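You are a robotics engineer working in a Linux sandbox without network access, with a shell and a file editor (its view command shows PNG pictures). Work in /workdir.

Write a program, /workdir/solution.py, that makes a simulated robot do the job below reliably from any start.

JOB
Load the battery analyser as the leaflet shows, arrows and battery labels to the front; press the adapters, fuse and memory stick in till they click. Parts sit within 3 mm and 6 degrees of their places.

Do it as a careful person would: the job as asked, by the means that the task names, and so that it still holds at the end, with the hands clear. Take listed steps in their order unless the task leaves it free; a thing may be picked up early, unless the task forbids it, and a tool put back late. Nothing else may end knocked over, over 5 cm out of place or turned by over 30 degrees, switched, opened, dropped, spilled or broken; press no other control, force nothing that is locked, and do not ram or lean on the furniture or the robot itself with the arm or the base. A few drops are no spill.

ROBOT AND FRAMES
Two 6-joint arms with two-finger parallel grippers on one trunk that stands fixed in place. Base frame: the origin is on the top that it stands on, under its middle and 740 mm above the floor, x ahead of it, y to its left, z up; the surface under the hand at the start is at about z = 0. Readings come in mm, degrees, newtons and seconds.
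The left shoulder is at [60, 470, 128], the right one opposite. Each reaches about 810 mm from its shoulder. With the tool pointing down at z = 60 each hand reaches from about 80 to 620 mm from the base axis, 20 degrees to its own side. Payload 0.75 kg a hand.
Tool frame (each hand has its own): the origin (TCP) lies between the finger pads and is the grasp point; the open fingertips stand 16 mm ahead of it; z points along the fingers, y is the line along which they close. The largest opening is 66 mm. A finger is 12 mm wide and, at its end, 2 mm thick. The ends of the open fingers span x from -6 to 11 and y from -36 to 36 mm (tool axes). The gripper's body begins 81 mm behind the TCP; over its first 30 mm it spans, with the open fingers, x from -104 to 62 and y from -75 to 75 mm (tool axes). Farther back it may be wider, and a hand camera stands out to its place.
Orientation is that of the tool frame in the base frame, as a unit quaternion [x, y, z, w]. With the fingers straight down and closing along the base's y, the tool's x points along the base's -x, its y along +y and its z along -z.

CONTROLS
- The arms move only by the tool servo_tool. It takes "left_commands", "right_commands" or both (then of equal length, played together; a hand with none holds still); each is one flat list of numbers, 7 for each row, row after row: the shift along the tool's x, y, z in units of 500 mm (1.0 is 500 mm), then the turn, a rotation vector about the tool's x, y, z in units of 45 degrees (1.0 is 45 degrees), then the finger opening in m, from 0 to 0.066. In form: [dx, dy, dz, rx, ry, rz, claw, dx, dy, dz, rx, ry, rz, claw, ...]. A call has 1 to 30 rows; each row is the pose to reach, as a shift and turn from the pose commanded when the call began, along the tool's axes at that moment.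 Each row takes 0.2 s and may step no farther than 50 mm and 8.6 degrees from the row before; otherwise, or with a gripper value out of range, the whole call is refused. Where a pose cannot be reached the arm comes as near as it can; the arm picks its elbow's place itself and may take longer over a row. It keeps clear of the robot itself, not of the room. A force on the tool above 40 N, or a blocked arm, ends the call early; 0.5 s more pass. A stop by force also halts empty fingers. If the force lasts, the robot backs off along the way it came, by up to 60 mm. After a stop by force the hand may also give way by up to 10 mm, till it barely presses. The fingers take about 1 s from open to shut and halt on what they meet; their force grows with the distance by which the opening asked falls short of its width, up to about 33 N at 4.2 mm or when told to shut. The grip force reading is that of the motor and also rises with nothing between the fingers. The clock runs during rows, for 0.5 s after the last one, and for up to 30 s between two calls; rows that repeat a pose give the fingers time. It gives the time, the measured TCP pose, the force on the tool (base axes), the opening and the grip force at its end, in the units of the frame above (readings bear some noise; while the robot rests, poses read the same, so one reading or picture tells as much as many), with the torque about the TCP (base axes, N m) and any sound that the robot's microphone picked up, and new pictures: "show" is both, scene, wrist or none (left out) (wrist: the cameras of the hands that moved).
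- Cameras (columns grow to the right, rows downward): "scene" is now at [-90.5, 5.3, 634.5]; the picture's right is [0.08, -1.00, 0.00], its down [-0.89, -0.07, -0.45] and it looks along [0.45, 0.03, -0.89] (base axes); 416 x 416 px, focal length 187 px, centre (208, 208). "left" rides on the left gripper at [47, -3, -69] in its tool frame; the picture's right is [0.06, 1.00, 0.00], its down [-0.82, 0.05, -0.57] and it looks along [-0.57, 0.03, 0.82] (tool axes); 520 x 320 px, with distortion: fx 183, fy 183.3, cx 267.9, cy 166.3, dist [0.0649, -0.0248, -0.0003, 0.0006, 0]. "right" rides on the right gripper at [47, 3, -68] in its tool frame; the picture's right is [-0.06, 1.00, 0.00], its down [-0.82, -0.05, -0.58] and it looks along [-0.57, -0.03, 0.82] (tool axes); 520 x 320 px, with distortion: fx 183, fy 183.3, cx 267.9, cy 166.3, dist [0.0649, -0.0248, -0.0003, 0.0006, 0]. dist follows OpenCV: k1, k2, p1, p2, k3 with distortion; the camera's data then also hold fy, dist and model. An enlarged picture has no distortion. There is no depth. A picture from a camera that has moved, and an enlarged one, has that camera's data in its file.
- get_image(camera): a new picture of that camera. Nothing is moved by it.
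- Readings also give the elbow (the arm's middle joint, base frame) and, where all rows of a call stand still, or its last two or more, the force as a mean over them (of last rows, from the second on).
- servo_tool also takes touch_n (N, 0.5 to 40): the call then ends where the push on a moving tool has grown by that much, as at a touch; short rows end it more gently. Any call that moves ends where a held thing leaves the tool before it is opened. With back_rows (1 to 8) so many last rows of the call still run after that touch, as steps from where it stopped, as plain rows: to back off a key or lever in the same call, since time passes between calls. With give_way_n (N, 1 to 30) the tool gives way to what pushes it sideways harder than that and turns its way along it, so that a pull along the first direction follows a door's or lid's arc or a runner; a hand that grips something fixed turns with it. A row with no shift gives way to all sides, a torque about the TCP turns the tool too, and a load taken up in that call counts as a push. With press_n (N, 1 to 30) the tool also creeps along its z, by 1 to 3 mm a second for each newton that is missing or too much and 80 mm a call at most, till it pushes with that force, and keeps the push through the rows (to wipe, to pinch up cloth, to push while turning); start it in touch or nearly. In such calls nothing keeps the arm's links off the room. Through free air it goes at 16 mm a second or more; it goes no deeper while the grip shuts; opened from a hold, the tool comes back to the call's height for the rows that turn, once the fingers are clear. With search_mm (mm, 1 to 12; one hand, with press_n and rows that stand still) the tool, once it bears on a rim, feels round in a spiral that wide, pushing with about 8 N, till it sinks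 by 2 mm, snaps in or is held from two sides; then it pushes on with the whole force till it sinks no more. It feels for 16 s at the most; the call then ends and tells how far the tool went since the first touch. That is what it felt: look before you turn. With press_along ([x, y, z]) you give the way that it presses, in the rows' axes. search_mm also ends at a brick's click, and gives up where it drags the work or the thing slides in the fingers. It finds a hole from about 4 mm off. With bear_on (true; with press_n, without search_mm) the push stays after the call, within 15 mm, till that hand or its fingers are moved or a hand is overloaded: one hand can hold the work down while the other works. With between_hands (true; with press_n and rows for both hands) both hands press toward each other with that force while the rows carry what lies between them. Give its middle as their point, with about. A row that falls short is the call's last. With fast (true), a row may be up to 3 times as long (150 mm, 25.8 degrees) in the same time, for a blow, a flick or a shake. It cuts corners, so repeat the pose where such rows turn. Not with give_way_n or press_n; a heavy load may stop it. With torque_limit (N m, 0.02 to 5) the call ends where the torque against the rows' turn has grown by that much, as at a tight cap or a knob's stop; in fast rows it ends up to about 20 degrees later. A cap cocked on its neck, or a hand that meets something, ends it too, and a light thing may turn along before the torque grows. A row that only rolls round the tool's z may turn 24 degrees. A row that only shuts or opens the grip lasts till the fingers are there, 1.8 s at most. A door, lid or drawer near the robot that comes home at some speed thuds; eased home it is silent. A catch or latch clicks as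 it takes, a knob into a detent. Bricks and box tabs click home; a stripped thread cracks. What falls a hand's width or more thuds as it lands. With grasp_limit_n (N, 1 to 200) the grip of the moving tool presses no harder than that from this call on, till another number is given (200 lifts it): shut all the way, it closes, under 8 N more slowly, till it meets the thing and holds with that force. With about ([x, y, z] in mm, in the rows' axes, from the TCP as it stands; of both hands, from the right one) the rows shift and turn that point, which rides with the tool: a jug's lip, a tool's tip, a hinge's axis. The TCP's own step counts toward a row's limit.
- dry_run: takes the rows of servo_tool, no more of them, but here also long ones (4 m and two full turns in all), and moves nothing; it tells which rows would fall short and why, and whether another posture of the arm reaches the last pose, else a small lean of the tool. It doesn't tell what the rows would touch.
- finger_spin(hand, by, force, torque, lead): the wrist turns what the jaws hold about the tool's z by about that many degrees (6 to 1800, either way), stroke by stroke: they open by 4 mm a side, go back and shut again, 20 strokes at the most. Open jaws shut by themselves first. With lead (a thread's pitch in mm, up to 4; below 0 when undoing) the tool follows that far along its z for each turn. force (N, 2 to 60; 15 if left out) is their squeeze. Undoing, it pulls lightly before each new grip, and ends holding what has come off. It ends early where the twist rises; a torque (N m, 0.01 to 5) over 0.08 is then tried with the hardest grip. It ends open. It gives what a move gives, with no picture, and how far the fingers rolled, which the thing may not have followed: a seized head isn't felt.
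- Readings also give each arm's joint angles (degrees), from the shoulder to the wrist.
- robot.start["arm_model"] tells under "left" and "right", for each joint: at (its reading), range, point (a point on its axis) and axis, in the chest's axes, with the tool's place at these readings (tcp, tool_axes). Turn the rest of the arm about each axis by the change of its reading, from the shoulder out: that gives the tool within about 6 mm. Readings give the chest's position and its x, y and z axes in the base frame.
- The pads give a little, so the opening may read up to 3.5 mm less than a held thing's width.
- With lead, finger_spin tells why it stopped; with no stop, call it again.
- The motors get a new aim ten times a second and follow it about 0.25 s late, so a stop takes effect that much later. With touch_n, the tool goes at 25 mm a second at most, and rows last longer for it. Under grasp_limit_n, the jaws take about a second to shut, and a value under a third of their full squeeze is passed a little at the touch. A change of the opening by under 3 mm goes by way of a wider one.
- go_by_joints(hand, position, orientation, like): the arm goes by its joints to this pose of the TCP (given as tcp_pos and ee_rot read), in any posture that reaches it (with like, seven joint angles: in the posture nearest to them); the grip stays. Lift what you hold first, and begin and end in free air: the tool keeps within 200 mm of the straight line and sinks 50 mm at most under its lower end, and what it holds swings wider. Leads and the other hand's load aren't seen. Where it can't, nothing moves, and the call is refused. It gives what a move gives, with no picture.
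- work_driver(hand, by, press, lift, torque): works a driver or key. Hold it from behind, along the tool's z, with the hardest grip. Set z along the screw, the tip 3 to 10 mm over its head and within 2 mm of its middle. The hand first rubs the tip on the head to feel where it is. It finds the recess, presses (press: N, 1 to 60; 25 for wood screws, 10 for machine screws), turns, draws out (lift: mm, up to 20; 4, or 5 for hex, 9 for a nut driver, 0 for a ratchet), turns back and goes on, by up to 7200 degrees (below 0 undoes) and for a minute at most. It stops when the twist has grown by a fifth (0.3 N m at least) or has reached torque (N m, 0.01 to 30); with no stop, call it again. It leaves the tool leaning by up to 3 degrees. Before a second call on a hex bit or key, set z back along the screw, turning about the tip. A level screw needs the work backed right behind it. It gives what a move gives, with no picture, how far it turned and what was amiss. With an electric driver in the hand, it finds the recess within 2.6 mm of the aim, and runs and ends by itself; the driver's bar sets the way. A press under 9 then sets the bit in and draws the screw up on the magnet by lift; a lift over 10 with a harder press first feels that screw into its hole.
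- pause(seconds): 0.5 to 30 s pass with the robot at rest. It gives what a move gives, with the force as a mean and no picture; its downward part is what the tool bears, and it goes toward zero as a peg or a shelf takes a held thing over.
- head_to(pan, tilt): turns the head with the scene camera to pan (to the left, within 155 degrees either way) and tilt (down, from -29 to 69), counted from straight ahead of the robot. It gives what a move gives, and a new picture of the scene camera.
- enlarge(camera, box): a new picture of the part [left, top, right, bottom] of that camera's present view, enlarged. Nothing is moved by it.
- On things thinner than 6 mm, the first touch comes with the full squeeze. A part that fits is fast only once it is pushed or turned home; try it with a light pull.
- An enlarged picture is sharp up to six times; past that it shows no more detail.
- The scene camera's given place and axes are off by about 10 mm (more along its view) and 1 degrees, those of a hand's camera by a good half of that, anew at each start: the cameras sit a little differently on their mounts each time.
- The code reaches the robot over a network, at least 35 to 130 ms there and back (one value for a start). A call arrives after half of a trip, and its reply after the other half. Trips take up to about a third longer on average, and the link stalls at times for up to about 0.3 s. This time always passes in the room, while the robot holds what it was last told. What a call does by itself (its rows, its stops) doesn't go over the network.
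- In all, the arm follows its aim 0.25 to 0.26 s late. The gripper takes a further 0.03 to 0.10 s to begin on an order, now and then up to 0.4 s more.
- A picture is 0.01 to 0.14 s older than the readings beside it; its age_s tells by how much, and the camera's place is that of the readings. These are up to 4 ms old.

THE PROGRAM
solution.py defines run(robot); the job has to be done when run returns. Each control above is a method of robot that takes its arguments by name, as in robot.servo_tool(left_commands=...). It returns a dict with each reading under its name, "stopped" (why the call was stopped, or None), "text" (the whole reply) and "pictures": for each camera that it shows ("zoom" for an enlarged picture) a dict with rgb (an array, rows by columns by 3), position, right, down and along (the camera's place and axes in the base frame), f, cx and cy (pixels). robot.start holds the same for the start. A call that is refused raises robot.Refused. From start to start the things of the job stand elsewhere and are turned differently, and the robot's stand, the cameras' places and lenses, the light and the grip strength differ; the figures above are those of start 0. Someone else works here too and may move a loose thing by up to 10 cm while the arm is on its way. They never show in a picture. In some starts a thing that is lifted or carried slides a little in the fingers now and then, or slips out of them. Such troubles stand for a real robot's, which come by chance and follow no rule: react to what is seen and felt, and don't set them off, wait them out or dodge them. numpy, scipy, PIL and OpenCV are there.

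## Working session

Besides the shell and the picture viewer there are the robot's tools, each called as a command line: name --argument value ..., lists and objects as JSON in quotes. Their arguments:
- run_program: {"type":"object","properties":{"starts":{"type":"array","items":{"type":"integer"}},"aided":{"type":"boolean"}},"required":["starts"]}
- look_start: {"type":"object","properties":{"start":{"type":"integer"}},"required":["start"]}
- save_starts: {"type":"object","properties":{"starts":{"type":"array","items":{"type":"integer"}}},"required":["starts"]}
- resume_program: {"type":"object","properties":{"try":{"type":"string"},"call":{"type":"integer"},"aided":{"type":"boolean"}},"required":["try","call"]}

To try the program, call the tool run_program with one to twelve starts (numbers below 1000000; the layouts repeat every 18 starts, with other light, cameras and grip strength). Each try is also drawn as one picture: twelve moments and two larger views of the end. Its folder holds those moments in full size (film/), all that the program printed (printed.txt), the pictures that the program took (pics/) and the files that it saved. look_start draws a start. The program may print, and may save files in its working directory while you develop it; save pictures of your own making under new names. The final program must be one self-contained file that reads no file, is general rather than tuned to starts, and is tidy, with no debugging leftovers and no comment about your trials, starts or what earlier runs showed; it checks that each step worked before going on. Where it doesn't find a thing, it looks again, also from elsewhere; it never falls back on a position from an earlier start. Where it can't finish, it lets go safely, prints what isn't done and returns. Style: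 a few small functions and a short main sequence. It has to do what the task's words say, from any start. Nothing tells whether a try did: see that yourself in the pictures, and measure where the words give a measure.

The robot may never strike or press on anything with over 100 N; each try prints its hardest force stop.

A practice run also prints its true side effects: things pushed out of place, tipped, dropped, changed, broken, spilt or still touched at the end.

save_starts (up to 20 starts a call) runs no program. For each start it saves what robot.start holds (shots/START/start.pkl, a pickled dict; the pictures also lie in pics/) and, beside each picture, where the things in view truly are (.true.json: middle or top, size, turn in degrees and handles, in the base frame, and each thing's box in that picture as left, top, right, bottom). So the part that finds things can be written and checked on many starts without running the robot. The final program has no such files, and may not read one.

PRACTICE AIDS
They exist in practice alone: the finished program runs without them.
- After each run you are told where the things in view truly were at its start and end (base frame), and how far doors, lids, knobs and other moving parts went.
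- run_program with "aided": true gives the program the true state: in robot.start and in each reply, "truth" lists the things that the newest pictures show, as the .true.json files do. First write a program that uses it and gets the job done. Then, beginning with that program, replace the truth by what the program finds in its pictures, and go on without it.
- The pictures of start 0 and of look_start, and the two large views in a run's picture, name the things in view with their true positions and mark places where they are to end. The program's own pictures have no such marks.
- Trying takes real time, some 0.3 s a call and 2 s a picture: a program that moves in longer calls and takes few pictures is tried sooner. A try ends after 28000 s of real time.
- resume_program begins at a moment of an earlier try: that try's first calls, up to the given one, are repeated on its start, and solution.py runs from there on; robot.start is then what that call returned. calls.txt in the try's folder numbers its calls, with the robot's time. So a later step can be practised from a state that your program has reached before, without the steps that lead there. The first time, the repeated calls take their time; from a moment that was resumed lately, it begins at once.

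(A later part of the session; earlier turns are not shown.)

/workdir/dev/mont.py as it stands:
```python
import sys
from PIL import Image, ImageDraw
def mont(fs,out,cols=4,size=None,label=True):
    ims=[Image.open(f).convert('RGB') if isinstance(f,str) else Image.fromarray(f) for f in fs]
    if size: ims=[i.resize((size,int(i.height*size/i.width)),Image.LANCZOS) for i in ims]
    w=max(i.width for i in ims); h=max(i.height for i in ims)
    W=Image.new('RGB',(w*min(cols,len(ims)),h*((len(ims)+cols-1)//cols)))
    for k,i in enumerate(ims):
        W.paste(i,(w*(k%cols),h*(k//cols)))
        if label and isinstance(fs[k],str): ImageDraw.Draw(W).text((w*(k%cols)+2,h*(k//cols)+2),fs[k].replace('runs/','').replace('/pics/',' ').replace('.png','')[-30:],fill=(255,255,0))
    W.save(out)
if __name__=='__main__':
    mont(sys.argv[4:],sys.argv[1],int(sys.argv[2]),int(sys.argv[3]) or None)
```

```bash
cd /workdir; cat src/d_kin* src/e_arm* src/g_loc*
```

```text
# ---------------------------------------------------------------- the arms' build

SHOULDERS = {"left": np.array([60.0, 470.0, 128.0]), "right": np.array([60.0, -470.0, 128.0])}
UPPER_ARM, FOREARM, HAND = np.array([59.6, 0.0, 300.0]), 300.0, 199.7
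JOINT_RANGE = np.array([(-120, 120), (-100, 66), (26, 170), (-120, 120), (20, 122), (-170, 170)]).T
FRICTION = np.array([0.13, 0.17, 0.13, 0.16, 0.18, 0.2])      # by how much an unloaded joint stays behind its aim
FRICTION_GAIN = np.array([0, 0.10, 0.09, 0, 0.08, 0])         # how that grows with 100 mm of lever
SAG = np.array([0, 0.24, 0.11, 0, 0.09, 0])                   # how a joint gives for 100 mm of lever
RUN_UP = np.array([0.5, 1.5, 1.0, 0.6, 0.8, 0.6])             # a move that surely takes up the friction
OPEN = 66.0
PINCH = pose((3.5, 0, 12))     # where the fingers press, in the tool frame
BACK_OFF = pose(-45 * Z)       # from a grasp to where the hand waits, in the tool frame
LIFT = pose(35 * Z)
DOWN = turn(Y, 180)


def forward(joints):
    """The tool's pose, seen from the shoulder."""
    q = np.moveaxis(joints, -1, 0)
    return (turn(Z, q[0]) @ turn(Y, q[1]) @ pose(UPPER_ARM) @ turn(Y, q[2] - 90) @ pose(FOREARM * X)
            @ turn(X, q[3]) @ turn(Y, q[4]) @ turn(X, q[5]) @ turn(Y, 90) @ pose(HAND * Z))


def backward(T):
    """The joint angles for a tool pose; beyond reach they fall outside JOINT_RANGE."""
    def angle(a, b, opposite):
        return np.degrees(np.arccos(np.clip((a * a + b * b - opposite ** 2) / (2 * a * b), -1, 1)))

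    def bearing(y, x):
        return np.degrees(np.arctan2(y, x))

    x, y, z = np.moveaxis(apply(T, -HAND * Z), -1, 0)
    upper, reach, kink = norm(UPPER_ARM), np.sqrt(x * x + y * y + z * z), bearing(UPPER_ARM[0], UPPER_ARM[2])
    waist = bearing(y, x)
    shoulder = bearing(np.hypot(x, y), z) - angle(upper, reach, FOREARM) - kink
    elbow = 180 - angle(upper, FOREARM, reach) + kink
    M = turn(Y, 90 - shoulder - elbow) @ turn(Z, -waist) @ T @ turn(Y, -90)
    return np.stack([waist, shoulder, elbow, bearing(M[..., 1, 0], -M[..., 2, 0]),
                     bearing(np.hypot(M[..., 1, 0], M[..., 2, 0]), M[..., 0, 0]),
                     bearing(M[..., 0, 1], M[..., 0, 2])], -1)


def aim_for(joints, sense):
    """The tool pose to command so that the soft joints, turning in this sense, come to rest at these angles."""
    upper, lower = np.radians(joints[..., 1]), np.radians(joints[..., 1] + joints[..., 2] - 90)
    elbow = UPPER_ARM[0] * np.cos(upper) + UPPER_ARM[2] * np.sin(upper)
    wrist = elbow + FOREARM * np.cos(lower)
    weight = norm(apply(forward(joints), -110 * Z)[..., :2], axis=-1)
    levers = np.stack([weight - joint for joint in (0, 0, elbow, 0, wrist, 0)], -1) / 100
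    return forward(joints - SAG * levers + sense * (FRICTION + FRICTION_GAIN * np.abs(levers)))


def joint_room(joints):
    """How far the tightest joint is from the end of its range."""
    return np.minimum(joints - JOINT_RANGE[0], JOINT_RANGE[1] - joints).min(-1)


FINGER = join(wedge(-19.5, (-13.8, 16, 3.5, 17.6), 16, (-1, 9, 0, 1.55), DARK, gap=5.0),
              wedge(-45, (-30, 26, 5, 27), -19.5, (-15, 17, 2.8, 18.4)),
              wedge(-73, (-24, 20, 4, 28), -45, (-30, 26, 4, 28)))
PALM = join(box(-2, 0, 44, 150, -97, -73), box(-13, 0, 50, 44, -200, -73, gap=12.0),
            box(-86, 0, 48, 48, -137, -96), box(41, 0, 42, 18, -86, -68))
# the head's pole and the arms' feet, in the base frame
STAND = join(wedge(0, rectangle(0, 0, 56, 50), 550, rectangle(-185, 0, 56, 50)), box(0, 0, 100, 100, 0, 14),
             *(box(x, y, depth, width, 0, height) for y in (470, -470) for x, depth, width, height in (
                 (60, 190, 190, 10), (60, 120, 120, 85), (60, 70, 70, 170), (-70, 135, 105, 65))))


def fingers(opening):
    finger = moved(pose(Y * opening / 2), FINGER)
    return join(finger, moved(np.diag([1.0, -1, 1, 1]), finger))


def gripper_points(opening):
    return join(fingers(opening), PALM).skin[:, :3]


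def leeway(tool, points, solids):
    """How clear points of the tool keep of solids, less a doubt that grows away from the fingertips."""
    doubt = np.minimum(0.5 + 0.08 * np.abs(16 - points[:, 2]), 8)
    return (clearance(apply(tool, points)[:, None], solids) - doubt).min()


# ---------------------------------------------------------------- moving an arm

def in_steps(rows):
    """The rows of a move, with more put in where one would step too far."""
    counts = norm(np.diff(rows, axis=0, prepend=0).reshape(-1, 2, 3) / [[47], [8]], axis=2).max(1).astype(int) + 2
    return np.vstack([np.linspace(a, b, n)[1:] for a, b, n in zip([np.zeros(6), *rows], rows, counts)])


class Arm:
    """One arm, with a model of how its true pose differs from its readings."""

    def __init__(self, robot, side):
        self.robot, self.side = robot, side
        self.guess = np.r_[SHOULDERS[side], np.zeros(6)]
        self.model = self.guess       # the shoulder's place and the joints' offsets
        self.trim = np.zeros(6)       # what the last picture added to these offsets
        self.fixes = []
        self.sense = np.zeros(6)      # the way that each joint last turned
        self.opening = OPEN
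        self.grey = GREY
        self.held, self.grip = None, None     # the part in the fingers and its pose in the tool frame
        self.tried = []                       # the tool poses at which it has set out to take or leave a part
        self.read(robot.start)
        self.mount = inv(pose(SHOULDERS[side]) @ forward(self.joints)) @ read_camera(robot.start["pictures"][side])

    def read(self, reply):
        spin = Rotation.from_quat(reply[self.side + "_ee_rot"]).as_rotvec(degrees=True)
        self.joints = backward(pose(reply[self.side + "_tcp_pos"] - SHOULDERS[self.side], spin))
        self.width = reply[self.side + "_grip_width"]

    def tool_at(self, joints):
        return pose(self.model[:3]) @ forward(joints + self.model[3:] + self.trim)

    @property
    def tool(self):
        return self.tool_at(self.joints)

    def solve(self, tool):
        return backward(pose(-self.model[:3]) @ tool) - self.model[3:] - self.trim

    def learn(self, tool, info):
        """Takes in a measured pose of the tool."""
        doubt = inv(info + 1e-4 * np.eye(6)) + np.diag([1, 1, 1, 0.2, 0.2, 0.2])
        self.fixes.append((self.joints, tool, np.linalg.cholesky(inv(doubt)).T))
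        joints, tools, weights = map(np.array, zip(*self.fixes))

        def misfit(model):
            errors = twist(inv(pose(model[:3]) @ forward(joints + model[3:])) @ tools)
            return np.r_[(weights @ errors[..., None]).ravel(), (model - self.guess) / [12, 12, 2, 1, 1, 1, 4, 4, 4]]

        self.model = least_squares(misfit, self.model, loss="soft_l1").x
        self.trim = self.trim + self.solve(tool) - self.joints

    def picture(self):
        return View(self.robot.get_image(camera=self.side)["pictures"][self.side], self.tool @ self.mount, self.grey)

    def rows_for(self, path, senses):
        """The shifts and turns that lead to these joint angles, each aimed ahead by what the joints will lag."""
        return twist(inv(aim_for(self.joints, self.sense)) @ aim_for(np.array(path), np.array(senses)))

    def send(self, control, rows, **options):
        rows = np.c_[rows / [500, 500, 500, 45, 45, 45], np.full(len(rows), self.opening / 1000)]
        try:
            return control(**{self.side + "_commands": rows.ravel().tolist()}, **options)
        except self.robot.Refused as refusal:
            raise Setback(f"a move was refused: {refusal}") from None

    def may_reach(self, tool):
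        """Whether the robot, which keeps clear of itself, would let the hand come there with a little to spare."""
        nearer = pose(5 * unit((self.model[:3] - tool[:3, 3]) * [1, 1, 0]) - 3 * Z) @ tool
        path = [*np.linspace(self.joints, self.solve(tool @ BACK_OFF), 9)[1:], self.solve(nearer)]
        return "robot's body" not in self.send(self.robot.dry_run, self.rows_for(path, self.sense))["text"]

    def play(self, path, **options):
        """Goes along joint angles in one call."""
        senses = [self.sense]
        for step in np.diff([self.joints, *path], axis=0):
            senses.append(np.where(np.abs(step) > 0.015, np.sign(step), senses[-1]))
        reply = self.send(self.robot.servo_tool, in_steps(self.rows_for(path, senses[1:])), **options)
        self.sense = senses[-1]
        self.read(reply)
        return reply

    def follow(self, path):
        """Goes along joint angles through free air."""
        for first in range(0, len(path), 22):
            piece = path[first:first + 22]
            reply = self.play([*piece, piece[-1]])
            if reply["stopped"]:
                raise Setback(f"the {self.side} arm was stopped: {reply['stopped']}")
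            if "out of reach" in reply["text"] and distance(self.tool, self.tool_at(piece[-1])) > 6:
                raise Setback(f"the {self.side} arm falls short")

    def line(self, target, step):
        """The joint angles along a straight way to a tool pose."""
        start = self.tool
        way = twist(inv(start) @ target)
        count = int(max(norm(way[:3]) / step, norm(way[3:]) / 5)) + 1
        shares = np.arange(1, count + 1)[:, None] / count
        path = self.solve(start @ pose(shares * way[:3], shares * way[3:]))
        if joint_room(path).min() < -8:
            raise Setback(f"the {self.side} arm cannot reach")
        return path

    def go(self, target, step=12.0):
        """Goes straight to a tool pose, and once more if the arm stays far behind."""
        for _ in range(2):
            self.follow(self.line(target, step))
            if distance(self.tool, target) < 8:
                break

    def settle(self, target, onward, point=PINCH, within=0.6):
        """Lines up a point of the tool for a move onward: each joint comes from the side that this move needs."""
        if distance(self.tool, target) > 6:
            self.go(target, step=6.0)
        goal = self.solve(target)
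        turning = self.solve(pose(10 * onward) @ target) - goal
        run_up = np.where(turning + 0.05 * self.sense < 0, RUN_UP, -RUN_UP)
        scatter = 0
        for slack in np.linspace(within, 1.5 * within, 16):
            self.follow([goal + scatter + share * run_up for share in (1, 1, 0.75, 0.5, 0.25, 0)])
            error = ((self.tool - target) @ point)[:3, 3]
            if norm(np.cross(error, onward)) < slack and abs(error @ onward) < 4 * slack:
                break
            scatter = np.clip((self.joints - goal) / 2, -0.12, 0.12)

    def press(self, force, seconds, **options):
        """Pushes straight down with so many newtons; says whether something clicked."""
        rows = [self.joints] * int(5 * seconds)
        reply = self.play(rows, press_n=force, press_along=(-self.tool[2, :3]).tolist(), **options)
        return any(sound in str(reply.get("heard")) for sound in ("snap", "click"))

    def set_fingers(self, opening):
        self.opening = opening
        self.play([self.joints] * 3)

    def grips(self):
        """Whether the fingers are still shut on the part."""
        width = np.abs(self.grip[1, :3]).round() @ self.held.size
        return self.opening == 0 and max(width - 5, 1.5) < self.width < width + 2.5


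# ---------------------------------------------------------------- finding the parts

FACES = [pose(), turn(X, 180), turn(X, 90), turn(X, -90), turn(Y, 90), turn(Y, -90)]
TILTS = grid(span(3, 3), span(3, 3), [0], span(12, 6), span(12, 6), [0])
ASKEW = grid(span(6, 3), span(15, 3), [0], [0], span(8, 8), [0])
LOOSE = np.array([20, 20, 3, 6, 6, 10])      # the doubt in the rough pose of a loose part
STANDING = np.array([3, 3, 1.5, 3, 3, 4])    # the doubt in the pose of a part that was seen before
LEVEL = np.array([3, 3, 1.5, 0.8, 0.8, 4])
SEATED = np.array([1.2, 1.2, 1, 1.5, 1.5, 1.5])
ADRIFT = np.array([6, 6, 8, 1.5, 1.5, 4])    # the same, should the camera not be where it is believed to be
SEEN, SURE = 0.42, 0.68                      # the qualities from which a part counts as made out, and beyond doubt


def resting_poses(part, view, spot, solids):
    """The poses in which the part would rest on a level surface with its middle in line with this spot."""
    ray, levels, poses = spot - view.eye, np.arange(ADAPTER_TOP, -1, -2), []
    for face in FACES:
        height = np.abs(face[2, :3]) @ part.size / 2
        middles = view.eye + np.outer((levels + height - view.eye[2]) / ray[2], ray)
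        under, over = (clearance(middles[:, None] + (gap - height) * Z, solids) for gap in (-0.7, 1.3))
        for middle in middles[(under < 0) & (over > 0) | (levels == 0) & ~((under < 0) & (over > 0)).any()]:
            poses += list(pose(middle) @ turn(Z, np.arange(0, 360, 15)) @ face @ inv(part.middle))
    return poses


def striking_spots(view, part, before, screens):
    """Where on the table the part's colour stands out most, from a view taken before or from its surroundings."""
    now, coarse = view.colours(TABLE), TABLE[1::3, 1::3]
    shown = np.float32(view.shows(coarse.reshape(-1, 3), screens)).reshape(coarse.shape[:2])
    shown = cv2.resize(cv2.erode(shown, np.ones((2, 2))), now.shape[1::-1])
    if before:
        change = np.abs(now - before.colours(TABLE)).max(-1)
    else:
        change = np.abs(now - np.median(now[shown >= shown.max()], axis=0)).max(-1)
        on_board = (np.abs(TABLE[..., :2]) < [128, 378]).all(-1)
        change = np.where(on_board, np.minimum(change, np.abs(now - 1).max(-1)), change)
    cues = np.clip(change / 0.2 - 0.5, 0, 1), likeness(now, part.colour, 0.7, 0.45) ** 2
    scores = np.prod([cv2.GaussianBlur(cue * shown, (0, 0), np.median(part.size) / 9) for cue in cues], 0)
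    peaks = (scores == cv2.dilate(scores, np.ones((11, 11)))) & (scores > 0.015)
    return TABLE[peaks][np.argsort(-scores[peaks])][:6]


def sighting_of(bench, part, views):
    return Sighting(part, views, np.concatenate([bench.fixtures.solids, bench.furniture[:1], bench.screens(but=part)]))


def turned_over(part, T):
    return T @ part.middle @ turn(np.eye(3), 180) @ inv(part.middle)


def at_rest(sighting, found):
    """The fit with one face level, unless the part clearly leans."""
    axes = found.pose[:3, :3].T
    tilt = np.degrees(np.cross(max([*axes, *-axes], key=Z.dot), Z))
    level = about(pose((found.pose @ sighting.part.middle)[:3, 3]), np.r_[0, 0, 0, tilt]) @ found.pose
    return found if norm(tilt) > 8 else unless(sighting.refine(level, LEVEL), found, 1.15)


def identify(bench, sighting, spot):
    """The best fit of a part near a spot, whichever way it lies."""
    part, view, solids = sighting.part, sighting.views[0], bench.obstacles(but=sighting.part)
    found = sighting.best(resting_poses(part, view, spot, solids), LOOSE, slides(0.5, 0.1) * np.median(part.size))
    found = max(found, sighting.best([found.pose], LOOSE, TILTS), key=evidence)
    found = max(found, *(sighting.refine(T, LOOSE) for T in turned_over(part, found.pose)), key=evidence)
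    shifts = np.outer(span(15, 0.5), unit((found.pose @ part.middle)[:3, 3] - view.eye))
    gaps = clearance(apply(found.pose, part.shape.skin[::3, :3]) + shifts[:, None], solids)
    touching = pose(shifts[(np.abs(gaps) + 0.1 * norm(shifts, axis=1)).argmin()]) @ found.pose
    return at_rest(sighting, sighting.refine(touching, STANDING))


def recognise(bench, part, view, before=None):
    """Looks for a part anywhere in a view, and sets its pose if it is there."""
    fixtures = NOTHING if before else bench.fixtures.solids
    screens = np.concatenate([bench.furniture, bench.stand(), bench.screens(but=part), fixtures])
    sighting, fits = sighting_of(bench, part, [view]), []
    for spot in striking_spots(view, part, before, screens):
        fits.append(identify(bench, sighting, spot))
        if fits[-1].quality > SURE:
            break
    fits = [found for found in fits if found.quality > SEEN]
    if fits:
        part.pose, part.loose = max(fits, key=evidence).pose, True


def confirm(bench, part, view):
    """Checks that the part is where it is believed to be, or else in its holder; if not, it counts as lost."""
    def shows(T):
        found = sighting_of(bench, part, [view]).refine(T, STANDING)
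        return found.quality > SEEN and distance(found.pose, T) < 5

    if part.pose is None or not shows(part.pose):
        part.pose, part.loose = part.holder.pose if part.holder and shows(part.holder.pose) else None, False


def find_in_socket(bench, part, view):
    """Looks for a part that stands askew in or on one of its sockets."""
    sockets = [each.pose for each in (part.goals[0], part.holder) if each]
    rocks = [pose(Z * lift) @ turn(X, angle) for lift in (3, 13) for angle in span(50, 10)]
    guesses = [T @ part.middle @ rock @ inv(part.middle) for T in sockets for rock in rocks]
    found = sighting_of(bench, part, [view]).best(guesses, LOOSE / [5, 5, 1, 1, 1, 2], ASKEW)
    if found.quality > SEEN:
        part.pose, part.loose = found.pose, True


def survey(bench):
    """Takes the arms out of the way, checks each part where it should be, and looks for those that are not."""
    for arm in bench.arms:
        draw_back(bench, arm)
        park(bench, arm)
    view = bench.look_down(TABLE[::20, ::20], 104)
    follow_analyser(bench, view)
    parts = [part for part in bench.parts if all(arm.held is not part for arm in bench.arms)]
    for part in parts:
        confirm(bench, part, view)
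        if part.pose is None and bench.first_view:
            find_in_socket(bench, part, view)
    for before, part in itertools.product([bench.first_view, None] if bench.first_view else [None], parts):
        if part.pose is None:
            recognise(bench, part, view, before)
    bench.first_view = bench.first_view or view


def sweep(bench, part):
    """Looks for a part with the hands' cameras, where the scene camera cannot see."""
    for arm in bench.arms:
        side = np.sign(SHOULDERS[arm.side][1])
        for x, y in ((40, 110), (90, 330), (-150, 130), (-90, 480), (-330, 200)):
            tool = pose((x, side * y, 170)) @ turn(X, -side * 25 * (y < 120)) @ turn(Z, -side * 90) @ DOWN
            if joint_room(arm.solve(tool)) > 0:
                with suppress(Setback):
                    travel(bench, arm, tool)
                    recognise(bench, part, bench.look(arm))
            if part.pose is not None:
                return
        park(bench, arm)
    raise Setback("it is not found")
```

```bash
cd /workdir; cat src/h_plan* src/i_hand*
```

```text
# ---------------------------------------------------------------- planning

Move = namedtuple("Move", "arm grasp width seat")


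def travel(bench, arm, tool):
    """Goes to a tool pose by the joints, in the lowest arc that keeps well clear of everything."""
    start, joints, obstacles = arm.joints, arm.solve(tool), bench.obstacles()
    points = np.vstack([gripper_points(opening)[::3] for opening in (arm.width, max(arm.width, arm.opening))])
    if arm.held:
        points = np.vstack([points, apply(arm.grip, arm.held.shape.skin[::7, :3])])
    shares, best = np.linspace(0, 1, 61)[:, None], None
    for arc in (0, 3, 6, 10, 15, 22, 30):
        dense = start + (joints - start) * (3 - 2 * shares) * shares ** 2
        dense[:, 1] -= arc * np.sin(np.pi * shares[:, 0]) ** 0.8
        tools = arm.tool_at(dense)
        way = np.r_[0, np.cumsum(distance(tools[:-1], tools[1:], 240))]
        marks = np.linspace(0, way[-1], int(way[-1] / 24) + 2)
        path = np.stack([np.interp(marks, way, angles) for angles in dense.T], 1)
        gaps = np.array([leeway(T, points, obstacles) for T in arm.tool_at(path)])
        wanted = np.minimum(30, np.minimum(gaps[0] + 0.2 * marks, gaps[-1] + 0.2 * (way[-1] - marks)))
        lack = (wanted - gaps).max()
        if best is None or lack < best[0]:
            best = lack, gaps[1:].min() - min(gaps[0], 0), path
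        if lack < 3:
            break
    if best[1] < -5.5:
        raise Setback(f"the {arm.side} arm finds no free way")
    arm.follow(best[2][1:])
    if way[-1] > 100:
        arm.trim = np.zeros(6)


def park(bench, arm):
    tool = pose(arm.guess[:3] + [270, -np.sign(SHOULDERS[arm.side][1]) * 50, 150]) @ DOWN
    if distance(arm.tool, tool) > 25:
        travel(bench, arm, tool)


def grasps(part):
    """Tool poses in the part's frame, and the widths that they close on."""
    choices = grid((0, 1), span(180, 5)[1:], (0, 180), (0, -20, 20) if part.size[1] > 55 else (0,))
    wide, lean, flip, aside = choices[choices[:, 0] * choices[:, 3] == 0].T
    height = np.where(np.abs(lean) <= 135, part.size[2] - min(10, 0.29 * part.size[2] + 1.5), part.size[2] / 2 + 4)
    off_table = wide * max(0, 7.5 - part.size[0] / 2) * np.clip(2 * np.sin(np.radians(lean)), -1, 1)
    leaning = pose(np.c_[off_table, aside, height], np.where(wide[:, None], Y, X) * lean[:, None])
    return leaning @ turn(Z, flip + 90 * (1 - wide)) @ DOWN @ inv(PINCH), part.size[wide.astype(int)]


def jaw_gap(width):
    return min(width + 14, OPEN)


def reach_costs(arm, tools):
    """How awkward it is to take or leave a part at these tool poses; those that were tried in vain cost more."""
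    costs = np.full(len(tools), np.inf)
    lean = np.degrees(np.arccos(np.clip(-tools[:, 2, 2], -1, 1)))
    fair = lean < 62
    if fair.any():
        room = joint_room(arm.solve(np.stack([tools[fair], tools[fair] @ BACK_OFF, LIFT @ tools[fair]]))).min(0)
        tries = sum(np.exp(-(distance(tools[fair], tool, 60) / 20) ** 2) for tool in arm.tried)
        costs[fair] = (lean[fair] / 30) ** 2 + np.where(room > 0, 3 * np.exp(-np.abs(room) / 8), np.inf)
        costs[fair] += 2.5 * np.maximum(tries - 1, 0)
    return costs


def crowding(bench, arm, tool, points, obstacles):
    """The cost of how near the open gripper comes to things, at a grasp and on its ways there and back."""
    ways = [tool @ pose(-back * Z) for back in (0, 15, 30, 45)] + [pose(up * Z) @ tool for up in (15, 35)]
    gap = min(leeway(T, points, obstacles) for T in ways)
    if gap < -5.5 or leeway(tool, points, bench.stand()) < 80 and not arm.may_reach(tool):
        return np.inf
    return 0.5 * np.exp(-gap / 2) + 2 * max(-gap, 0)


def blindness(bench, part, seat, grasp):
    """The cost of the hand hiding a part from the scene camera just over a socket; it counts for slender parts."""
    over = pose(Z * (seat.depth + 10)) @ seat.pose
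    share = hidden(apply(over, part.shape.skin[::9, :3]), bench.scene[:3, 3], PALM.solids @ inv(over @ grasp)).mean()
    return 0.4 * share * part.size[2] / part.size[0] if seat.depth else 0


def spare_seats(bench, part):
    """Where a part may be set down to be taken anew: in its holder, or on free and level spots."""
    spots = TABLE[5::10, 5:155:10].reshape(-1, 3).copy()
    outside = (np.abs(spots[:, :2]) - [120, 370]).max(1)
    spots[outside > 0, 2] = 0
    solids = np.concatenate([bench.fixtures.solids, bench.furniture, bench.stand(), bench.things(but=part)])
    room = clearance(spots[:, None] + 20 * Z, solids)
    scores = np.where((room > 55) & (np.abs(outside) > 42), np.minimum(room, 100) - 0.2 * norm(spots, axis=1), -np.inf)
    seats = [part.holder._replace(pose=part.holder.pose @ turn(Z, yaw)) for yaw in (0, 180) if part.holder]
    for spot, face in itertools.product(spots[best_apart(scores, spots, 150, 6)], FACES):
        height = np.abs(face[2, :3]) @ part.size
        if height < 4 * part.size.min():
            poses = pose(spot + Z * height / 2) @ turn(Z, np.arange(0, 360, 30)) @ face @ inv(part.middle)
            seats += [Seat(T) for T in poses]
    return seats


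def first_move(bench, part, seats, tolls):
    """The cost and the first move of the cheapest way from where the part is, by the seats, to one without toll."""
    (tools, widths), carrier = grasps(part), bench.carrier()
    if carrier:
        tools, widths = np.concatenate([inv(carrier.grip)[None], tools]), np.r_[carrier.width + 1, widths]
    aside = np.abs((tools @ PINCH)[:, 1, 3])
    flaws = 0.5 * (widths > part.size[0] + 5) + aside / 30
    points = {width: gripper_points(jaw_gap(width)) for width in set(widths)}
    obstacles = bench.obstacles(but=part)
    places = [pose() if carrier else part.pose] + [each.pose for each in seats]
    costs = np.array([np.concatenate([reach_costs(arm, T @ tools) + flaws for arm in bench.arms]) for T in places])
    costs[1:] *= [[1 + each.clicks] for each in seats]
    costs[1:] += np.outer([each.depth > 0 for each in seats], np.tile((aside / 6) ** 2, 2))
    tolls, checked = np.r_[np.inf, tolls], set()
    if carrier:
        in_hand = bench.arms.index(carrier) * len(tools)
        costs[0], costs[0, in_hand], checked = np.inf, 0, {(0, in_hand)}
    while True:
        rest = [np.where(tolls == 0, 0, np.inf)]
        for _ in range(3):
            onward = (costs + rest[-1][:, None]).min(0)
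            rest.append(np.minimum(rest[-1], (costs + onward).min(1) + tolls))
        total, here, steps = (costs[0] + costs + rest[-1][:, None]).min(), 0, []
        if np.isinf(total):
            return total, None
        while not steps or tolls[here] > 0:
            there, choice = np.unravel_index((costs[here] + costs + rest.pop()[:, None]).argmin(), costs.shape)
            steps += [(here, choice), (there, choice)]
            here = there
        if checked.issuperset(steps):
            there, (side, g) = steps[1][0], divmod(steps[1][1], len(tools))
            return total, Move(bench.arms[side], tools[g], widths[g], seats[there - 1])
        for place, choice in set(steps) - checked:
            side, g = divmod(choice, len(tools))
            tool = places[place] @ tools[g]
            costs[place, choice] += crowding(bench, bench.arms[side], tool, points[widths[g]], obstacles)
            costs[place, choice] += blindness(bench, part, seats[place - 1], tools[g]) if place else 0
        checked.update(steps)


def plan(bench, part, goals):
    """The next move: straight to one of the goals if that is easy, else perhaps by way of a spare seat."""
    cost, move = first_move(bench, part, goals, [0] * len(goals))
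    if cost > 7:
        spare = spare_seats(bench, part)
        tolls = [0] * len(goals) + [2.5 if each.depth else 3.5 for each in spare]
        cost, move = first_move(bench, part, goals + spare, tolls)
    if move is None:
        raise Setback("no grasp leads to its place")
    return move


# ---------------------------------------------------------------- picking and placing

NUDGES = grid(span(10, 2), span(10, 2), span(6, 6), [0], [0], span(6, 6))
SLIPS = grid(span(9, 1.5), [0], span(12, 1.5), [0], span(20, 4), [0])
IN_HAND = np.array([2, 0.7, 2, 2, 4, 1.5])      # the doubt in how a part sits in the fingers, in the tool's axes


def close_look(bench, arm, point):
    """The view of a hand's camera, enlarged round a point."""
    return bench.zoom(bench.look(arm), arm.side, point, (260, 160))


def look_at(bench, arm, part, first):
    """Refines a standing part's pose with the hand's camera; at first sight it may prove to lie another way."""
    middle = (part.pose @ part.middle)[:3, 3]
    sighting = sighting_of(bench, part, [close_look(bench, arm, middle)])
    found = sighting.refine(part.pose, STANDING if part.loose else SEATED)
    if part.loose and first:
        found = unless(found, sighting.best([part.pose], STANDING * 2, NUDGES), 1.0)
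        turned = (sighting.refine(T, STANDING) for T in turned_over(part, found.pose))
        found = unless(found, max(turned, key=evidence), 1.2)
        if found.quality < SURE:
            found = unless(found, identify(bench, sighting, middle), 1.3)
    elif found.quality < SURE:
        found = unless(found, sighting.best([part.pose], STANDING, NUDGES / 3), 1.4)
    if part.loose:
        found = at_rest(sighting, found)
    if not first:
        found = unless(found, sighting.refine(found.pose, ADRIFT), 1.0)
    if found.quality < SEEN:
        raise Setback("it is not where it was seen")
    part.pose = found.pose


def pick(bench, part, move):
    """Takes the part and lifts it, unless it proves to lie so differently that it needs a new plan."""
    arm, planned = move.arm, part.pose
    arm.tried.append(planned @ move.grasp)
    arm.opening = jaw_gap(move.width)
    travel(bench, arm, planned @ move.grasp @ BACK_OFF)
    look_at(bench, arm, part, first=True)
    if distance(planned, part.pose) > 5 or part.done:
        return
    arm.settle(part.pose @ move.grasp @ pose(-22 * Z), arm.tool[:3, 2], within=2.0)
    look_at(bench, arm, part, first=False)
    arm.settle(part.pose @ move.grasp @ pose(-17 * Z), arm.tool[:3, 2], within=1.0)
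    arm.go(part.pose @ move.grasp, step=4.0)
    arm.set_fingers(0.0)
    arm.held, arm.grip, part.pose, part.home = part, inv(move.grasp), None, False
    if not arm.grips():
        raise Setback("the fingers did not close on it")
    arm.go(LIFT @ arm.tool, step=6.0)


def look_in_hand(bench, arm, first):
    """Measures how the part sits in the fingers; at first sight it may prove to be turned over."""
    part = arm.held
    middle = (arm.tool @ arm.grip @ part.middle)[:3, 3]
    sighting = sighting_of(bench, part, [close_look(bench, arm, middle), bench.look_down(middle, 70)])
    held, pivot = arm.tool @ arm.grip, arm.tool @ PINCH
    found = sighting.refine(held, IN_HAND if first else IN_HAND / 2, pivot)
    found = unless(found, sighting.best([held], IN_HAND * 2, SLIPS, pivot), 1.2)
    if found.quality < SEEN:
        found = unless(found, sighting.best([held], IN_HAND * 4, SLIPS * 2, pivot), 1.3)
    if first and part.loose:
        turned = (sighting.refine(T, IN_HAND, pivot) for T in turned_over(part, found.pose))
        found = unless(found, max(turned, key=evidence), 1.3)
    if not arm.grips():
        raise Setback("it has slipped out")
    if found.quality > SEEN:
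        arm.grip = inv(arm.tool) @ found.pose


def line_up(bench, arm, seat):
    """Brings the part just over its seat; says whether it got there, sitting in the fingers as planned."""
    planned, over = arm.grip, pose(Z * (seat.depth + 4)) @ seat.pose
    travel(bench, arm, pose(18 * Z) @ over @ inv(arm.grip))
    arm.settle(pose(14 * Z) @ over @ inv(arm.grip), -Z, arm.grip, within=3.0)
    look_in_hand(bench, arm, first=True)
    for _ in range(5):
        if distance(planned, arm.grip) > 6:
            return False
        arm.settle(over @ inv(arm.grip), -Z, arm.grip)
        look_in_hand(bench, arm, first=False)
        error = twist(inv(over) @ arm.tool @ arm.grip)
        if not seat.depth or norm(error[:2]) < 0.8 and norm(error[3:]) < 2:
            return True
    return norm(error[:2]) < 1.5


def sink(bench, arm, seat):
    """Lowers the part into its socket, feeling for the opening if it lands on the rim, and presses it down.

    Says whether it is home: a part that stands in its socket but has not clicked must be taken anew.
    """
    def offset():
        return (arm.tool @ arm.grip - seat.pose)[:3, 3]

    def entered():
        return offset()[2] < 0.73 * seat.depth and norm(offset()[:2]) < 6

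    clicked = arm.press(5, 2.4)
    for force, options in ((8, {}), (6, {"search_mm": 3})):
        if not entered() and norm(offset()[:2]) < 4:
            clicked |= arm.press(force, 1.4, **options)
    for force in (10, 14, 20, 27) if seat.clicks else (7, 10):
        if entered() and (not clicked if seat.clicks else offset()[2] > 2):
            clicked = arm.press(force, 2)
    arm.press(1, 1)
    if seat.clicks and clicked:
        return True
    look_in_hand(bench, arm, first=False)
    if distance(arm.tool @ arm.grip, seat.pose) > 5.5 or not seat.clicks and offset()[2] > 2.5:
        raise Setback("it does not go in")
    return not seat.clicks


def place(bench, part, move):
    """Puts the part in its seat, lets go and sees whether it stands there."""
    arm, seat = move.arm, move.seat
    arm.tried.append(seat.pose @ move.grasp)
    if not line_up(bench, arm, seat):
        return
    if seat.depth:
        part.home = sink(bench, arm, seat)
    else:
        arm.go(seat.pose @ inv(arm.grip), step=1.5)
    arm.set_fingers(jaw_gap(move.width))
    arm.held, part.pose, part.loose = None, seat.pose, not seat.depth
    arm.go(arm.tool @ BACK_OFF, step=8.0)
    look_at(bench, arm, part, first=True)
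    if part.done:
        part.pose = seat.pose


def draw_back(bench, arm):
    """Lifts a hand away from whatever it is near; if it has lost hold of its part, it opens first."""
    if arm.held and not arm.grips():
        arm.held = None
        arm.set_fingers(min(arm.width + 12, OPEN))
    if leeway(arm.tool, gripper_points(arm.width), bench.obstacles()) < 70:
        arm.go(LIFT @ arm.tool, step=5.0)


# ---------------------------------------------------------------- the job

MOST_TRIES = 30      # for one part


def advance(bench, part, goals):
    """Makes the next move on a part's way to one of the goals."""
    if part.pose is None and not bench.carrier():
        return sweep(bench, part)
    move = plan(bench, part, goals)
    for arm in bench.arms:
        if arm is not move.arm:
            park(bench, arm)
    (place if move.arm.held else pick)(bench, part, move)


def load(bench):
    """Works through the leaflet's steps till a look over the bench shows all in place, or one will not work."""
    tries, going_well = Counter(), False
    while tries[part := bench.next_part()] < MOST_TRIES:
        tries[part] += 1
        try:
            if part and going_well:
                advance(bench, part, part.goals)
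            else:
                survey(bench)
                if not bench.next_part():
                    return
            going_well = True
        except Setback as setback:
            print(f"{part.name}: {setback}" if part else setback)
            going_well = False


def let_go(bench, arm):
    """Sets down what a hand still holds, on a spare seat or else straight below it, and takes the hand clear."""
    for _ in range(3):
        with suppress(Setback):
            draw_back(bench, arm)
            if arm.held:
                advance(bench, arm.held, spare_seats(bench, arm.held))
    with suppress(Setback):
        if arm.held:
            for _ in range(3):
                arm.press(2, 6)
            arm.held = None
            arm.set_fingers(min(arm.width + 12, OPEN))
            draw_back(bench, arm)
        park(bench, arm)


def run(robot):
    bench = Bench(robot)
    try:
        get_ready(bench)
        load(bench)
    except Setback as setback:
        print(setback)
    for arm in bench.arms:
        let_go(bench, arm)
    undone = [part.name for part in bench.parts if not part.done]
    print("not done: " + ", ".join(undone) if undone else "the analyser is loaded")
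```

```bash
cd /workdir; cat dev/lib.py dev/dbg.py dev/mk.sh dev/ed.py; head -30 runs/036_start115/calls.txt; head -30 runs/036_start115/printed.txt
```

```text
import glob,sys,pickle,time,json,os
sys.path.insert(0,'/workdir/dev')
from mont import mont
for _f in sorted(glob.glob('/workdir/src/[a-y]_*.py')): exec(compile(open(_f).read(),_f,'exec'))
np.set_printoptions(precision=2,suppress=True,linewidth=200)
def draw(view,shape,others=NOTHING,scale=2,img=None,col=(0,255,0),gamma=.7):
    if img is None: img=cv2.resize((255*(view.image/255.)**gamma).astype('uint8'),None,fx=scale,fy=scale,interpolation=cv2.INTER_CUBIC)
    line=outline(view,shape,others)
    if len(line.points)>0:
        off,tr,_,_=match(view,line,pose(),3)
        for p,o,w in zip(view.project(line.points),off,tr/line.weight):
            cv2.circle(img,tuple(np.round(((p+.5)*scale-.5)*16).astype(int)),14,col if abs(o)<1 and w>.3 else (255,0,255),-1,cv2.LINE_AA,4)
    return img
def crop(img,view,P,half,scale):
    u,v=(view.project(np.array(P,float))*scale).astype(int); h=int(half*view.pixels_per_mm(np.array(P,float))*scale)
    pad=np.pad(img,((h+2000,h+2000),(h+2000,h+2000),(0,0))) if not(h<u<img.shape[1]-h and h<v<img.shape[0]-h) else None
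    if pad is None: return img[v-h:v+h,u-h:u+h]
    u=int(np.clip(u,-2000,img.shape[1]+1999)); v=int(np.clip(v,-2000,img.shape[0]+1999))
    return pad[v+2000:v+2000+2*h,u+2000:u+2000+2*h].copy()


# ================= debugging wrappers (never part of the final program)
import pickle, time, traceback
np.set_printoptions(precision=1, suppress=True, linewidth=200)
LOG, FITS, QUAL, PLAYS, NOTES = [], [], [], [], []
class Spy:
    def __init__(s, robot): s.r = robot; s.start = robot.start; s.Refused = robot.Refused; s.n = 0; s.truth = {}; s.last = None; s.t = 0; s.note(robot.start)
    def note(s, reply):
        s.fresh = {t['name']: t for t in reply.get('truth') or []}; s.truth.update(s.fresh); s.t = reply.get('time_s', s.t)
    def __getattr__(s, name):
        def call(**kw):
            s.n += 1
            try: reply = getattr(s.r, name)(**kw)
            except s.r.Refused as e:
                print('REFUSED', s.n, name, e); raise
            s.note(reply); s.last = reply
            LOG.append((name, kw, {k: v for k, v in reply.items() if k != 'pictures'}))
            if name == 'servo_tool':
                side = 'left' if 'left_commands' in kw else 'right'
                extra = [l for l in reply['text'].split('\n') if not l.startswith(('time_s', 'left', 'right', 'chest', 'head', 'truth', 'stops so far', 'stopped'))]
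                opts = {k: v for k, v in kw.items() if 'commands' not in k and k != 'press_along'}
                if opts or extra or reply['stopped']:
                    print(f'   #{s.n}', side, opts, 'F', reply[side + '_force'], 'w', reply[side + '_grip_width'], (reply['stopped'] or '')[28:100], extra)
            return reply
        return call
def true_pose(spy, name):
    t = spy.truth[name]; a = spy.__dict__.setdefault('origin', spy.truth['battery analyser']['centre'])
    return pose(np.array(t['centre']) - [a[0], a[1], 0], Z * (t['yaw'] + 90))
def tell(part, T):
    if T is None: return 'None'
    s = f'{twist(T @ part.middle)}'
    if part.name in SPY.truth and 'battery analyser' in SPY.truth: s += f" true {twist(true_pose(SPY, part.name))[[0, 1, 2, 5]]} tilt {SPY.truth[part.name]['tilt']}"
    return s
_search = search
def search(views, shape, T, pivot, sigma, others, twists, blur):
    f = _search(views, shape, T, pivot, sigma, others, twists, blur); QUAL.append(f'a{f.quality:.2f}'); return f
_best, _refine, DEPTH = Sighting.best, Sighting.refine, []
def best(self, guesses, sigma, twists, pivot=None):
    DEPTH.append(1); f = _best(self, guesses, sigma, twists, pivot); DEPTH.pop()
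    return keep_fit(self, f, 'b', guesses, sigma, twists, pivot)
def refine(self, T, sigma, pivot=None, start=np.zeros(6)):
    f = _refine(self, T, sigma, pivot, start)
    return f if DEPTH else keep_fit(self, f, '', [T], sigma, None, pivot)
Sighting.refine = refine
def keep_fit(self, f, tag, guesses, sigma, twists, pivot):
    QUAL.append(f'{tag}{f.quality:.2f}/{f.extent:.0f}'.replace('0.', '.'))
    FITS.append(dict(n=SPY.n, part=self.part.name, views=[keep_view(v) for v in self.views], guesses=np.array(guesses), sigma=sigma, pivot=pivot, others=self.others, pose=f.pose, quality=f.quality, extent=f.extent,
                     truth=(true_pose(SPY, self.part.name), SPY.truth[self.part.name]['tilt']) if self.part.name in SPY.truth else None))
    return f
Sighting.best = best
VIEWS = []
def keep_view(v):
    if not hasattr(v, 'index'):
        v.index = len(VIEWS); VIEWS.append(dict(jpg=cv2.imencode('.jpg', v.raw.clip(0, 255).astype('uint8'), [cv2.IMWRITE_JPEG_QUALITY, 95])[1], **{k: getattr(v, k) for k in ('camera', 'grey', 'size', 'focal', 'centre', 'lens')}))
    return v.index
_vinit = View.__init__
def _vi(self, picture, *a): _vinit(self, picture, *a); self.raw = picture['rgb']
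View.__init__ = _vi
def wrap(name, after):
    inner = globals()[name]
    def outer(*a, **k):
        QUAL.clear(); out = 'raised'
        try: out = inner(*a, **k)
        finally: after(out, *a)
        return out
    globals()[name] = outer
def q(): return ' '.join(QUAL)
wrap('look_at', lambda o, b, arm, part, *r: print(f' #{SPY.n} look_at', q(), tell(part, part.pose)))
wrap('look_in_hand', lambda o, b, arm, *r: print(f' #{SPY.n} in_hand', q(), tell(arm.held, arm.tool @ arm.grip), 'w', arm.width))
def _plan(m, b, part, goals):
    if m == 'raised': return
    here = part.pose if part.pose is not None else m.arm.tool @ m.arm.grip
    print(f'#{SPY.n} t={SPY.t:.0f} PLAN', part.name, m.arm.side, 'w', m.width, 'z', (here @ m.grasp)[:3, 2].round(2).tolist(), '->', twist(m.seat.pose), 'z', (m.seat.pose @ m.grasp)[:3, 2].round(2).tolist(), 'q', m.arm.solve(m.seat.pose @ m.grasp).round())
wrap('plan', _plan)
wrap('calibrate', lambda o, b, arm: print(f'#{SPY.n} calibrate', arm.side, q(), arm.model, twist(arm.mount)))
wrap('find_camera_mount', lambda o, b, arm, roll: print(f'#{SPY.n} mount', q(), o))
wrap('find_analyser', lambda o, b, pan: print(f'#{SPY.n} analyser', q(), b.arms[0].guess[:3] - SHOULDERS['left']))
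def _survey(o, b):
    print(f'#{SPY.n} t={SPY.t:.0f} survey', q())
    for p in b.parts:
        if not p.done: print('     ', p.name, tell(p, p.pose))
wrap('survey', _survey)
wrap('follow_analyser', lambda o, b, v: print(f'#{SPY.n} follow', q(), twist(b.analyser)))
_play = Arm.play
def _p(self, path, **o):
    a = (self.side, self.joints.copy(), self.sense.copy(), np.array(path), o); r = _play(self, path, **o); PLAYS.append((SPY.n, *a, self.joints.copy(), r['stopped']))
    if o and self.held: print('      part at', tell(self.held, self.tool @ self.grip))
    return r
Arm.play = _p
_settle = Arm.settle
def _s(self, target, onward, point=PINCH, within=0.6):
    n = SPY.n; _settle(self, target, onward, point, within)
    if within < 0.7: print(f'   settle x{SPY.n - n}', ((self.tool - target) @ point)[:3, 3])
Arm.settle = _s
_binit = Bench.__init__
def _b(self, robot):
    global BENCH; BENCH = self; _binit(self, robot)
Bench.__init__ = _b
SETBACKS = []
def _sb(self, text): SETBACKS.append(f'#{SPY.n} {text}'); Exception.__init__(self, text)
Setback.__init__ = _sb
_run = run
def run(robot):
    global SPY
    SPY = Spy(robot); t0 = time.process_time()
    try: _run(SPY)
    except Exception: traceback.print_exc(file=__import__('sys').stdout)
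    finally:
        pickle.dump(dict(log=LOG, fits=FITS, plays=PLAYS, views=VIEWS), open('data.pkl', 'wb'))
        print(' ' * 3000 + f'\nEND calls {SPY.n} t {SPY.t:.0f} cpu {time.process_time() - t0:.0f} setbacks {SETBACKS} not done {[p.name for p in BENCH.parts if not p.done]}')
#!/bin/bash
cd /workdir
if [ "$1" = dbg ]; then cat src/[a-y]_*.py dev/dbg.py > solution.py; else cat src/[a-y]_*.py > solution.py; fi
python3 -c "import ast;ast.parse(open('solution.py').read())" && wc -l solution.py
def sub(p,a,b,n=1):
    p='/workdir/'+p if '/' in p else __import__('glob').glob(f'/workdir/src/{p}_*.py')[0]
    s=open(p).read(); assert s.count(a)>=1,(p,a); open(p,'w').write(s.replace(a,b) if n==0 else s.replace(a,b,n))
1 4.1 s servo_tool
2 5.1 s servo_tool
3 5.2 s get_image
4 5.3 s enlarge
5 8.7 s servo_tool
6 9.7 s servo_tool
7 9.8 s get_image
8 9.9 s enlarge
9 11.6 s head_to
10 11.7 s enlarge
11 12.5 s enlarge
12 12.6 s enlarge
13 18.1 s servo_tool
14 18.1 s get_image
15 22.9 s servo_tool
16 22.9 s get_image
17 27.7 s servo_tool
18 27.8 s get_image
19 31.4 s servo_tool
20 31.5 s get_image
21 37.5 s servo_tool
22 42.3 s servo_tool
23 42.4 s get_image
24 47.4 s servo_tool
25 47.5 s get_image
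26 52.6 s servo_tool
27 52.7 s get_image
28 56.1 s servo_tool
29 56.2 s get_image
30 62.1 s servo_tool
#4 mount a0.83 True
#8 mount a0.94 True
#12 analyser a0.82 a0.67 [-337.     3.5    0. ]
#21 calibrate left a0.92 a0.92 a0.71 a0.72 a0.82 a0.82 a0.84 [-253.4  472.5  130.1    0.6   -0.5   -0.5   -1.1    2.5    2.4] [ 52.6   1.  -71.  -28.5 -26.   82.8]
#30 calibrate right a0.86 a0.86 a0.81 a0.81 a0.81 a0.81 a0.87 [-263.9 -470.1  127.5    0.3   -0.    -0.1   -1.2   -1.6    0.2] [ 38.9   3.3 -61.1 -26.8 -29.   90.4]
#39 follow a0.87 [0. 0. 0. 0. 0. 0.]
#39 t=62 survey a0.87 .67/42 .77/58 .69/35 .83/49 .04/20 .77/15 b.76/92 b.89/88 .83/50 .83/50 .67/88 .91/89 b.78/66 b.79/65 .77/40 .77/40 .63/65 .79/65 b.86/80 b.89/80 .92/48 .93/48 .73/80 .89/81 b.77/82 b.77/82 .64/49 .63/49 .60/82 .77/82 .77/82 b.78/24 b.78/24 .22/24 .22/24 .78/24 .78/24 .77/24
      blue adapter [-139.9  201.8   20.3   11.3   -8.2 -114.2] true [-139.  202.   19. -114.] tilt 9
      red adapter [107.3 380.9  20.3  -9.8  -2.6 -27.6] true [108. 380.  20. -28.] tilt 11
      yellow adapter [-146.   335.    18.8   -3.1   -8.4   63.5] true [-145.  334.   19.   63.] tilt 8
      grey adapter [-22.3 281.9  22.9  -0.1  -0.2 166.2] true [-21. 282.  22. 166.] tilt 0
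      white battery [   0. -235.   36.    0.    0.    0.] true [   0. -235.   36.    0.] tilt 0
      black battery [ -75. -320.   41.    0.    0.    0.] true [ -75. -320.   41.    0.] tilt 0
      green battery [   0.  -320.    34.5    0.     0.     0. ] true [   0. -320.   35.    0.] tilt 0
      orange battery [ -75.  -235.    38.5    0.     0.     0. ] true [ -75. -235.   39.    0.] tilt 0
      blade fuse [ 168.9 -309.7   14.7   -0.1    0.   -11.5] true [ 170. -311.   14.   -9.] tilt 0
      memory stick [  75. -235.   34.    0.    0.    0.] true [  75. -235.   34.    0.] tilt 0
#41 t=62 PLAN blue adapter left w 40.0 z [0.13, 0.02, -0.99] -> [-22.  112.5  60.    0.    0.    0. ] z [-0.0, -0.09, -1.0] q [-57.  16.  97.  -2.  61.  33.]
 #45 look_at a0.94 .04/186 b.06/187 .04/107 .04/107 .04/186 b.30/95 b.47/80 .50/77 .50/77 .50/77 .49/78 .45/80 .46/80 [-162.8  221.    30.9   25.6  113.1  113.4] true [-183.  232.   14. -117.] tilt 0
#55 t=104 PLAN blue adapter left w 40.0 z [-0.3, -0.64, -0.71] -> [-22.  112.5  60.    0.    0.    0. ] z [-0.0, -0.71, -0.71] q [-43.   6. 125. -64.  33.  96.]
 #60 look_at a0.88 .10/147 b.22/152 .16/92 .16/92 .12/147 b.84/181 b.82/181 .72/104 .73/104 .61/181 .80/181 .80/181 .82/181 [-182.8  228.3   12.    -0.5   -0.  -117.3] true [-183.  232.   14. -117.] tilt 0
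#62 t=134 PLAN blue adapter left w 40.0 z [-0.08, 0.04, -1.0] -> [-22.  112.5  60.    0.    0.    0. ] z [-0.0, -0.09, -1.0] q [-56.  16.  97.  -2.  61.  33.]
 #67 look_at a0.90 .07/185 b.88/186 .83/107 .83/107 .64/186 .88/186 [-182.6  238.5   10.3    0.1   -0.2 -117.7] true [-183.  232.   14. -117.] tilt 0
#70 t=155 PLAN blue adapter left w 40.0 z [0.0, -0.0, -1.0] -> [-22.  112.5  60.    0.    0.    0. ] z [-0.0, -0.0, -1.0] q [-58.  19.  93.   1.  68.  30.]
 #73 look_at a0.90 .91/183 b.91/183 .81/104 .81/104 .68/183 .91/183 [-182.7  237.6   10.3   -0.2   -0.3 -117.5] true [-183.  232.   14. -117.] tilt 0
 #77 look_at a0.88 .95/187 .95/187 .95/187 [-182.7  237.9   10.4   -0.    -0.2 -117.5] true [-183.  232.   14. -117.] tilt 0
#83 t=175 PLAN blue adapter left w 40.2 z [-0.0, 0.01, -1.0] -> [-22.  112.5  60.    0.    0.    0. ] z [-0.0, -0.0, -1.0] q [-58.  19.  93.   1.  68.  30.]
 #90 in_hand a0.73 .26/223 b.27/217 b.26/226 .30/142 .31/142 .22/221 [-18.  111.1 102.7   0.2  -0.1  -0. ] true [-21. 111. 104.   1.] tilt 1 w 39.2
   settle x2 [0.  0.1 0.5]
 #96 in_hand a0.70 .21/220 b.38/230 b.57/227 [-25.6 113.   90.1   0.2   3.1  -0.3] true [-25. 113.  90.   1.] tilt 1 w 39.2
```

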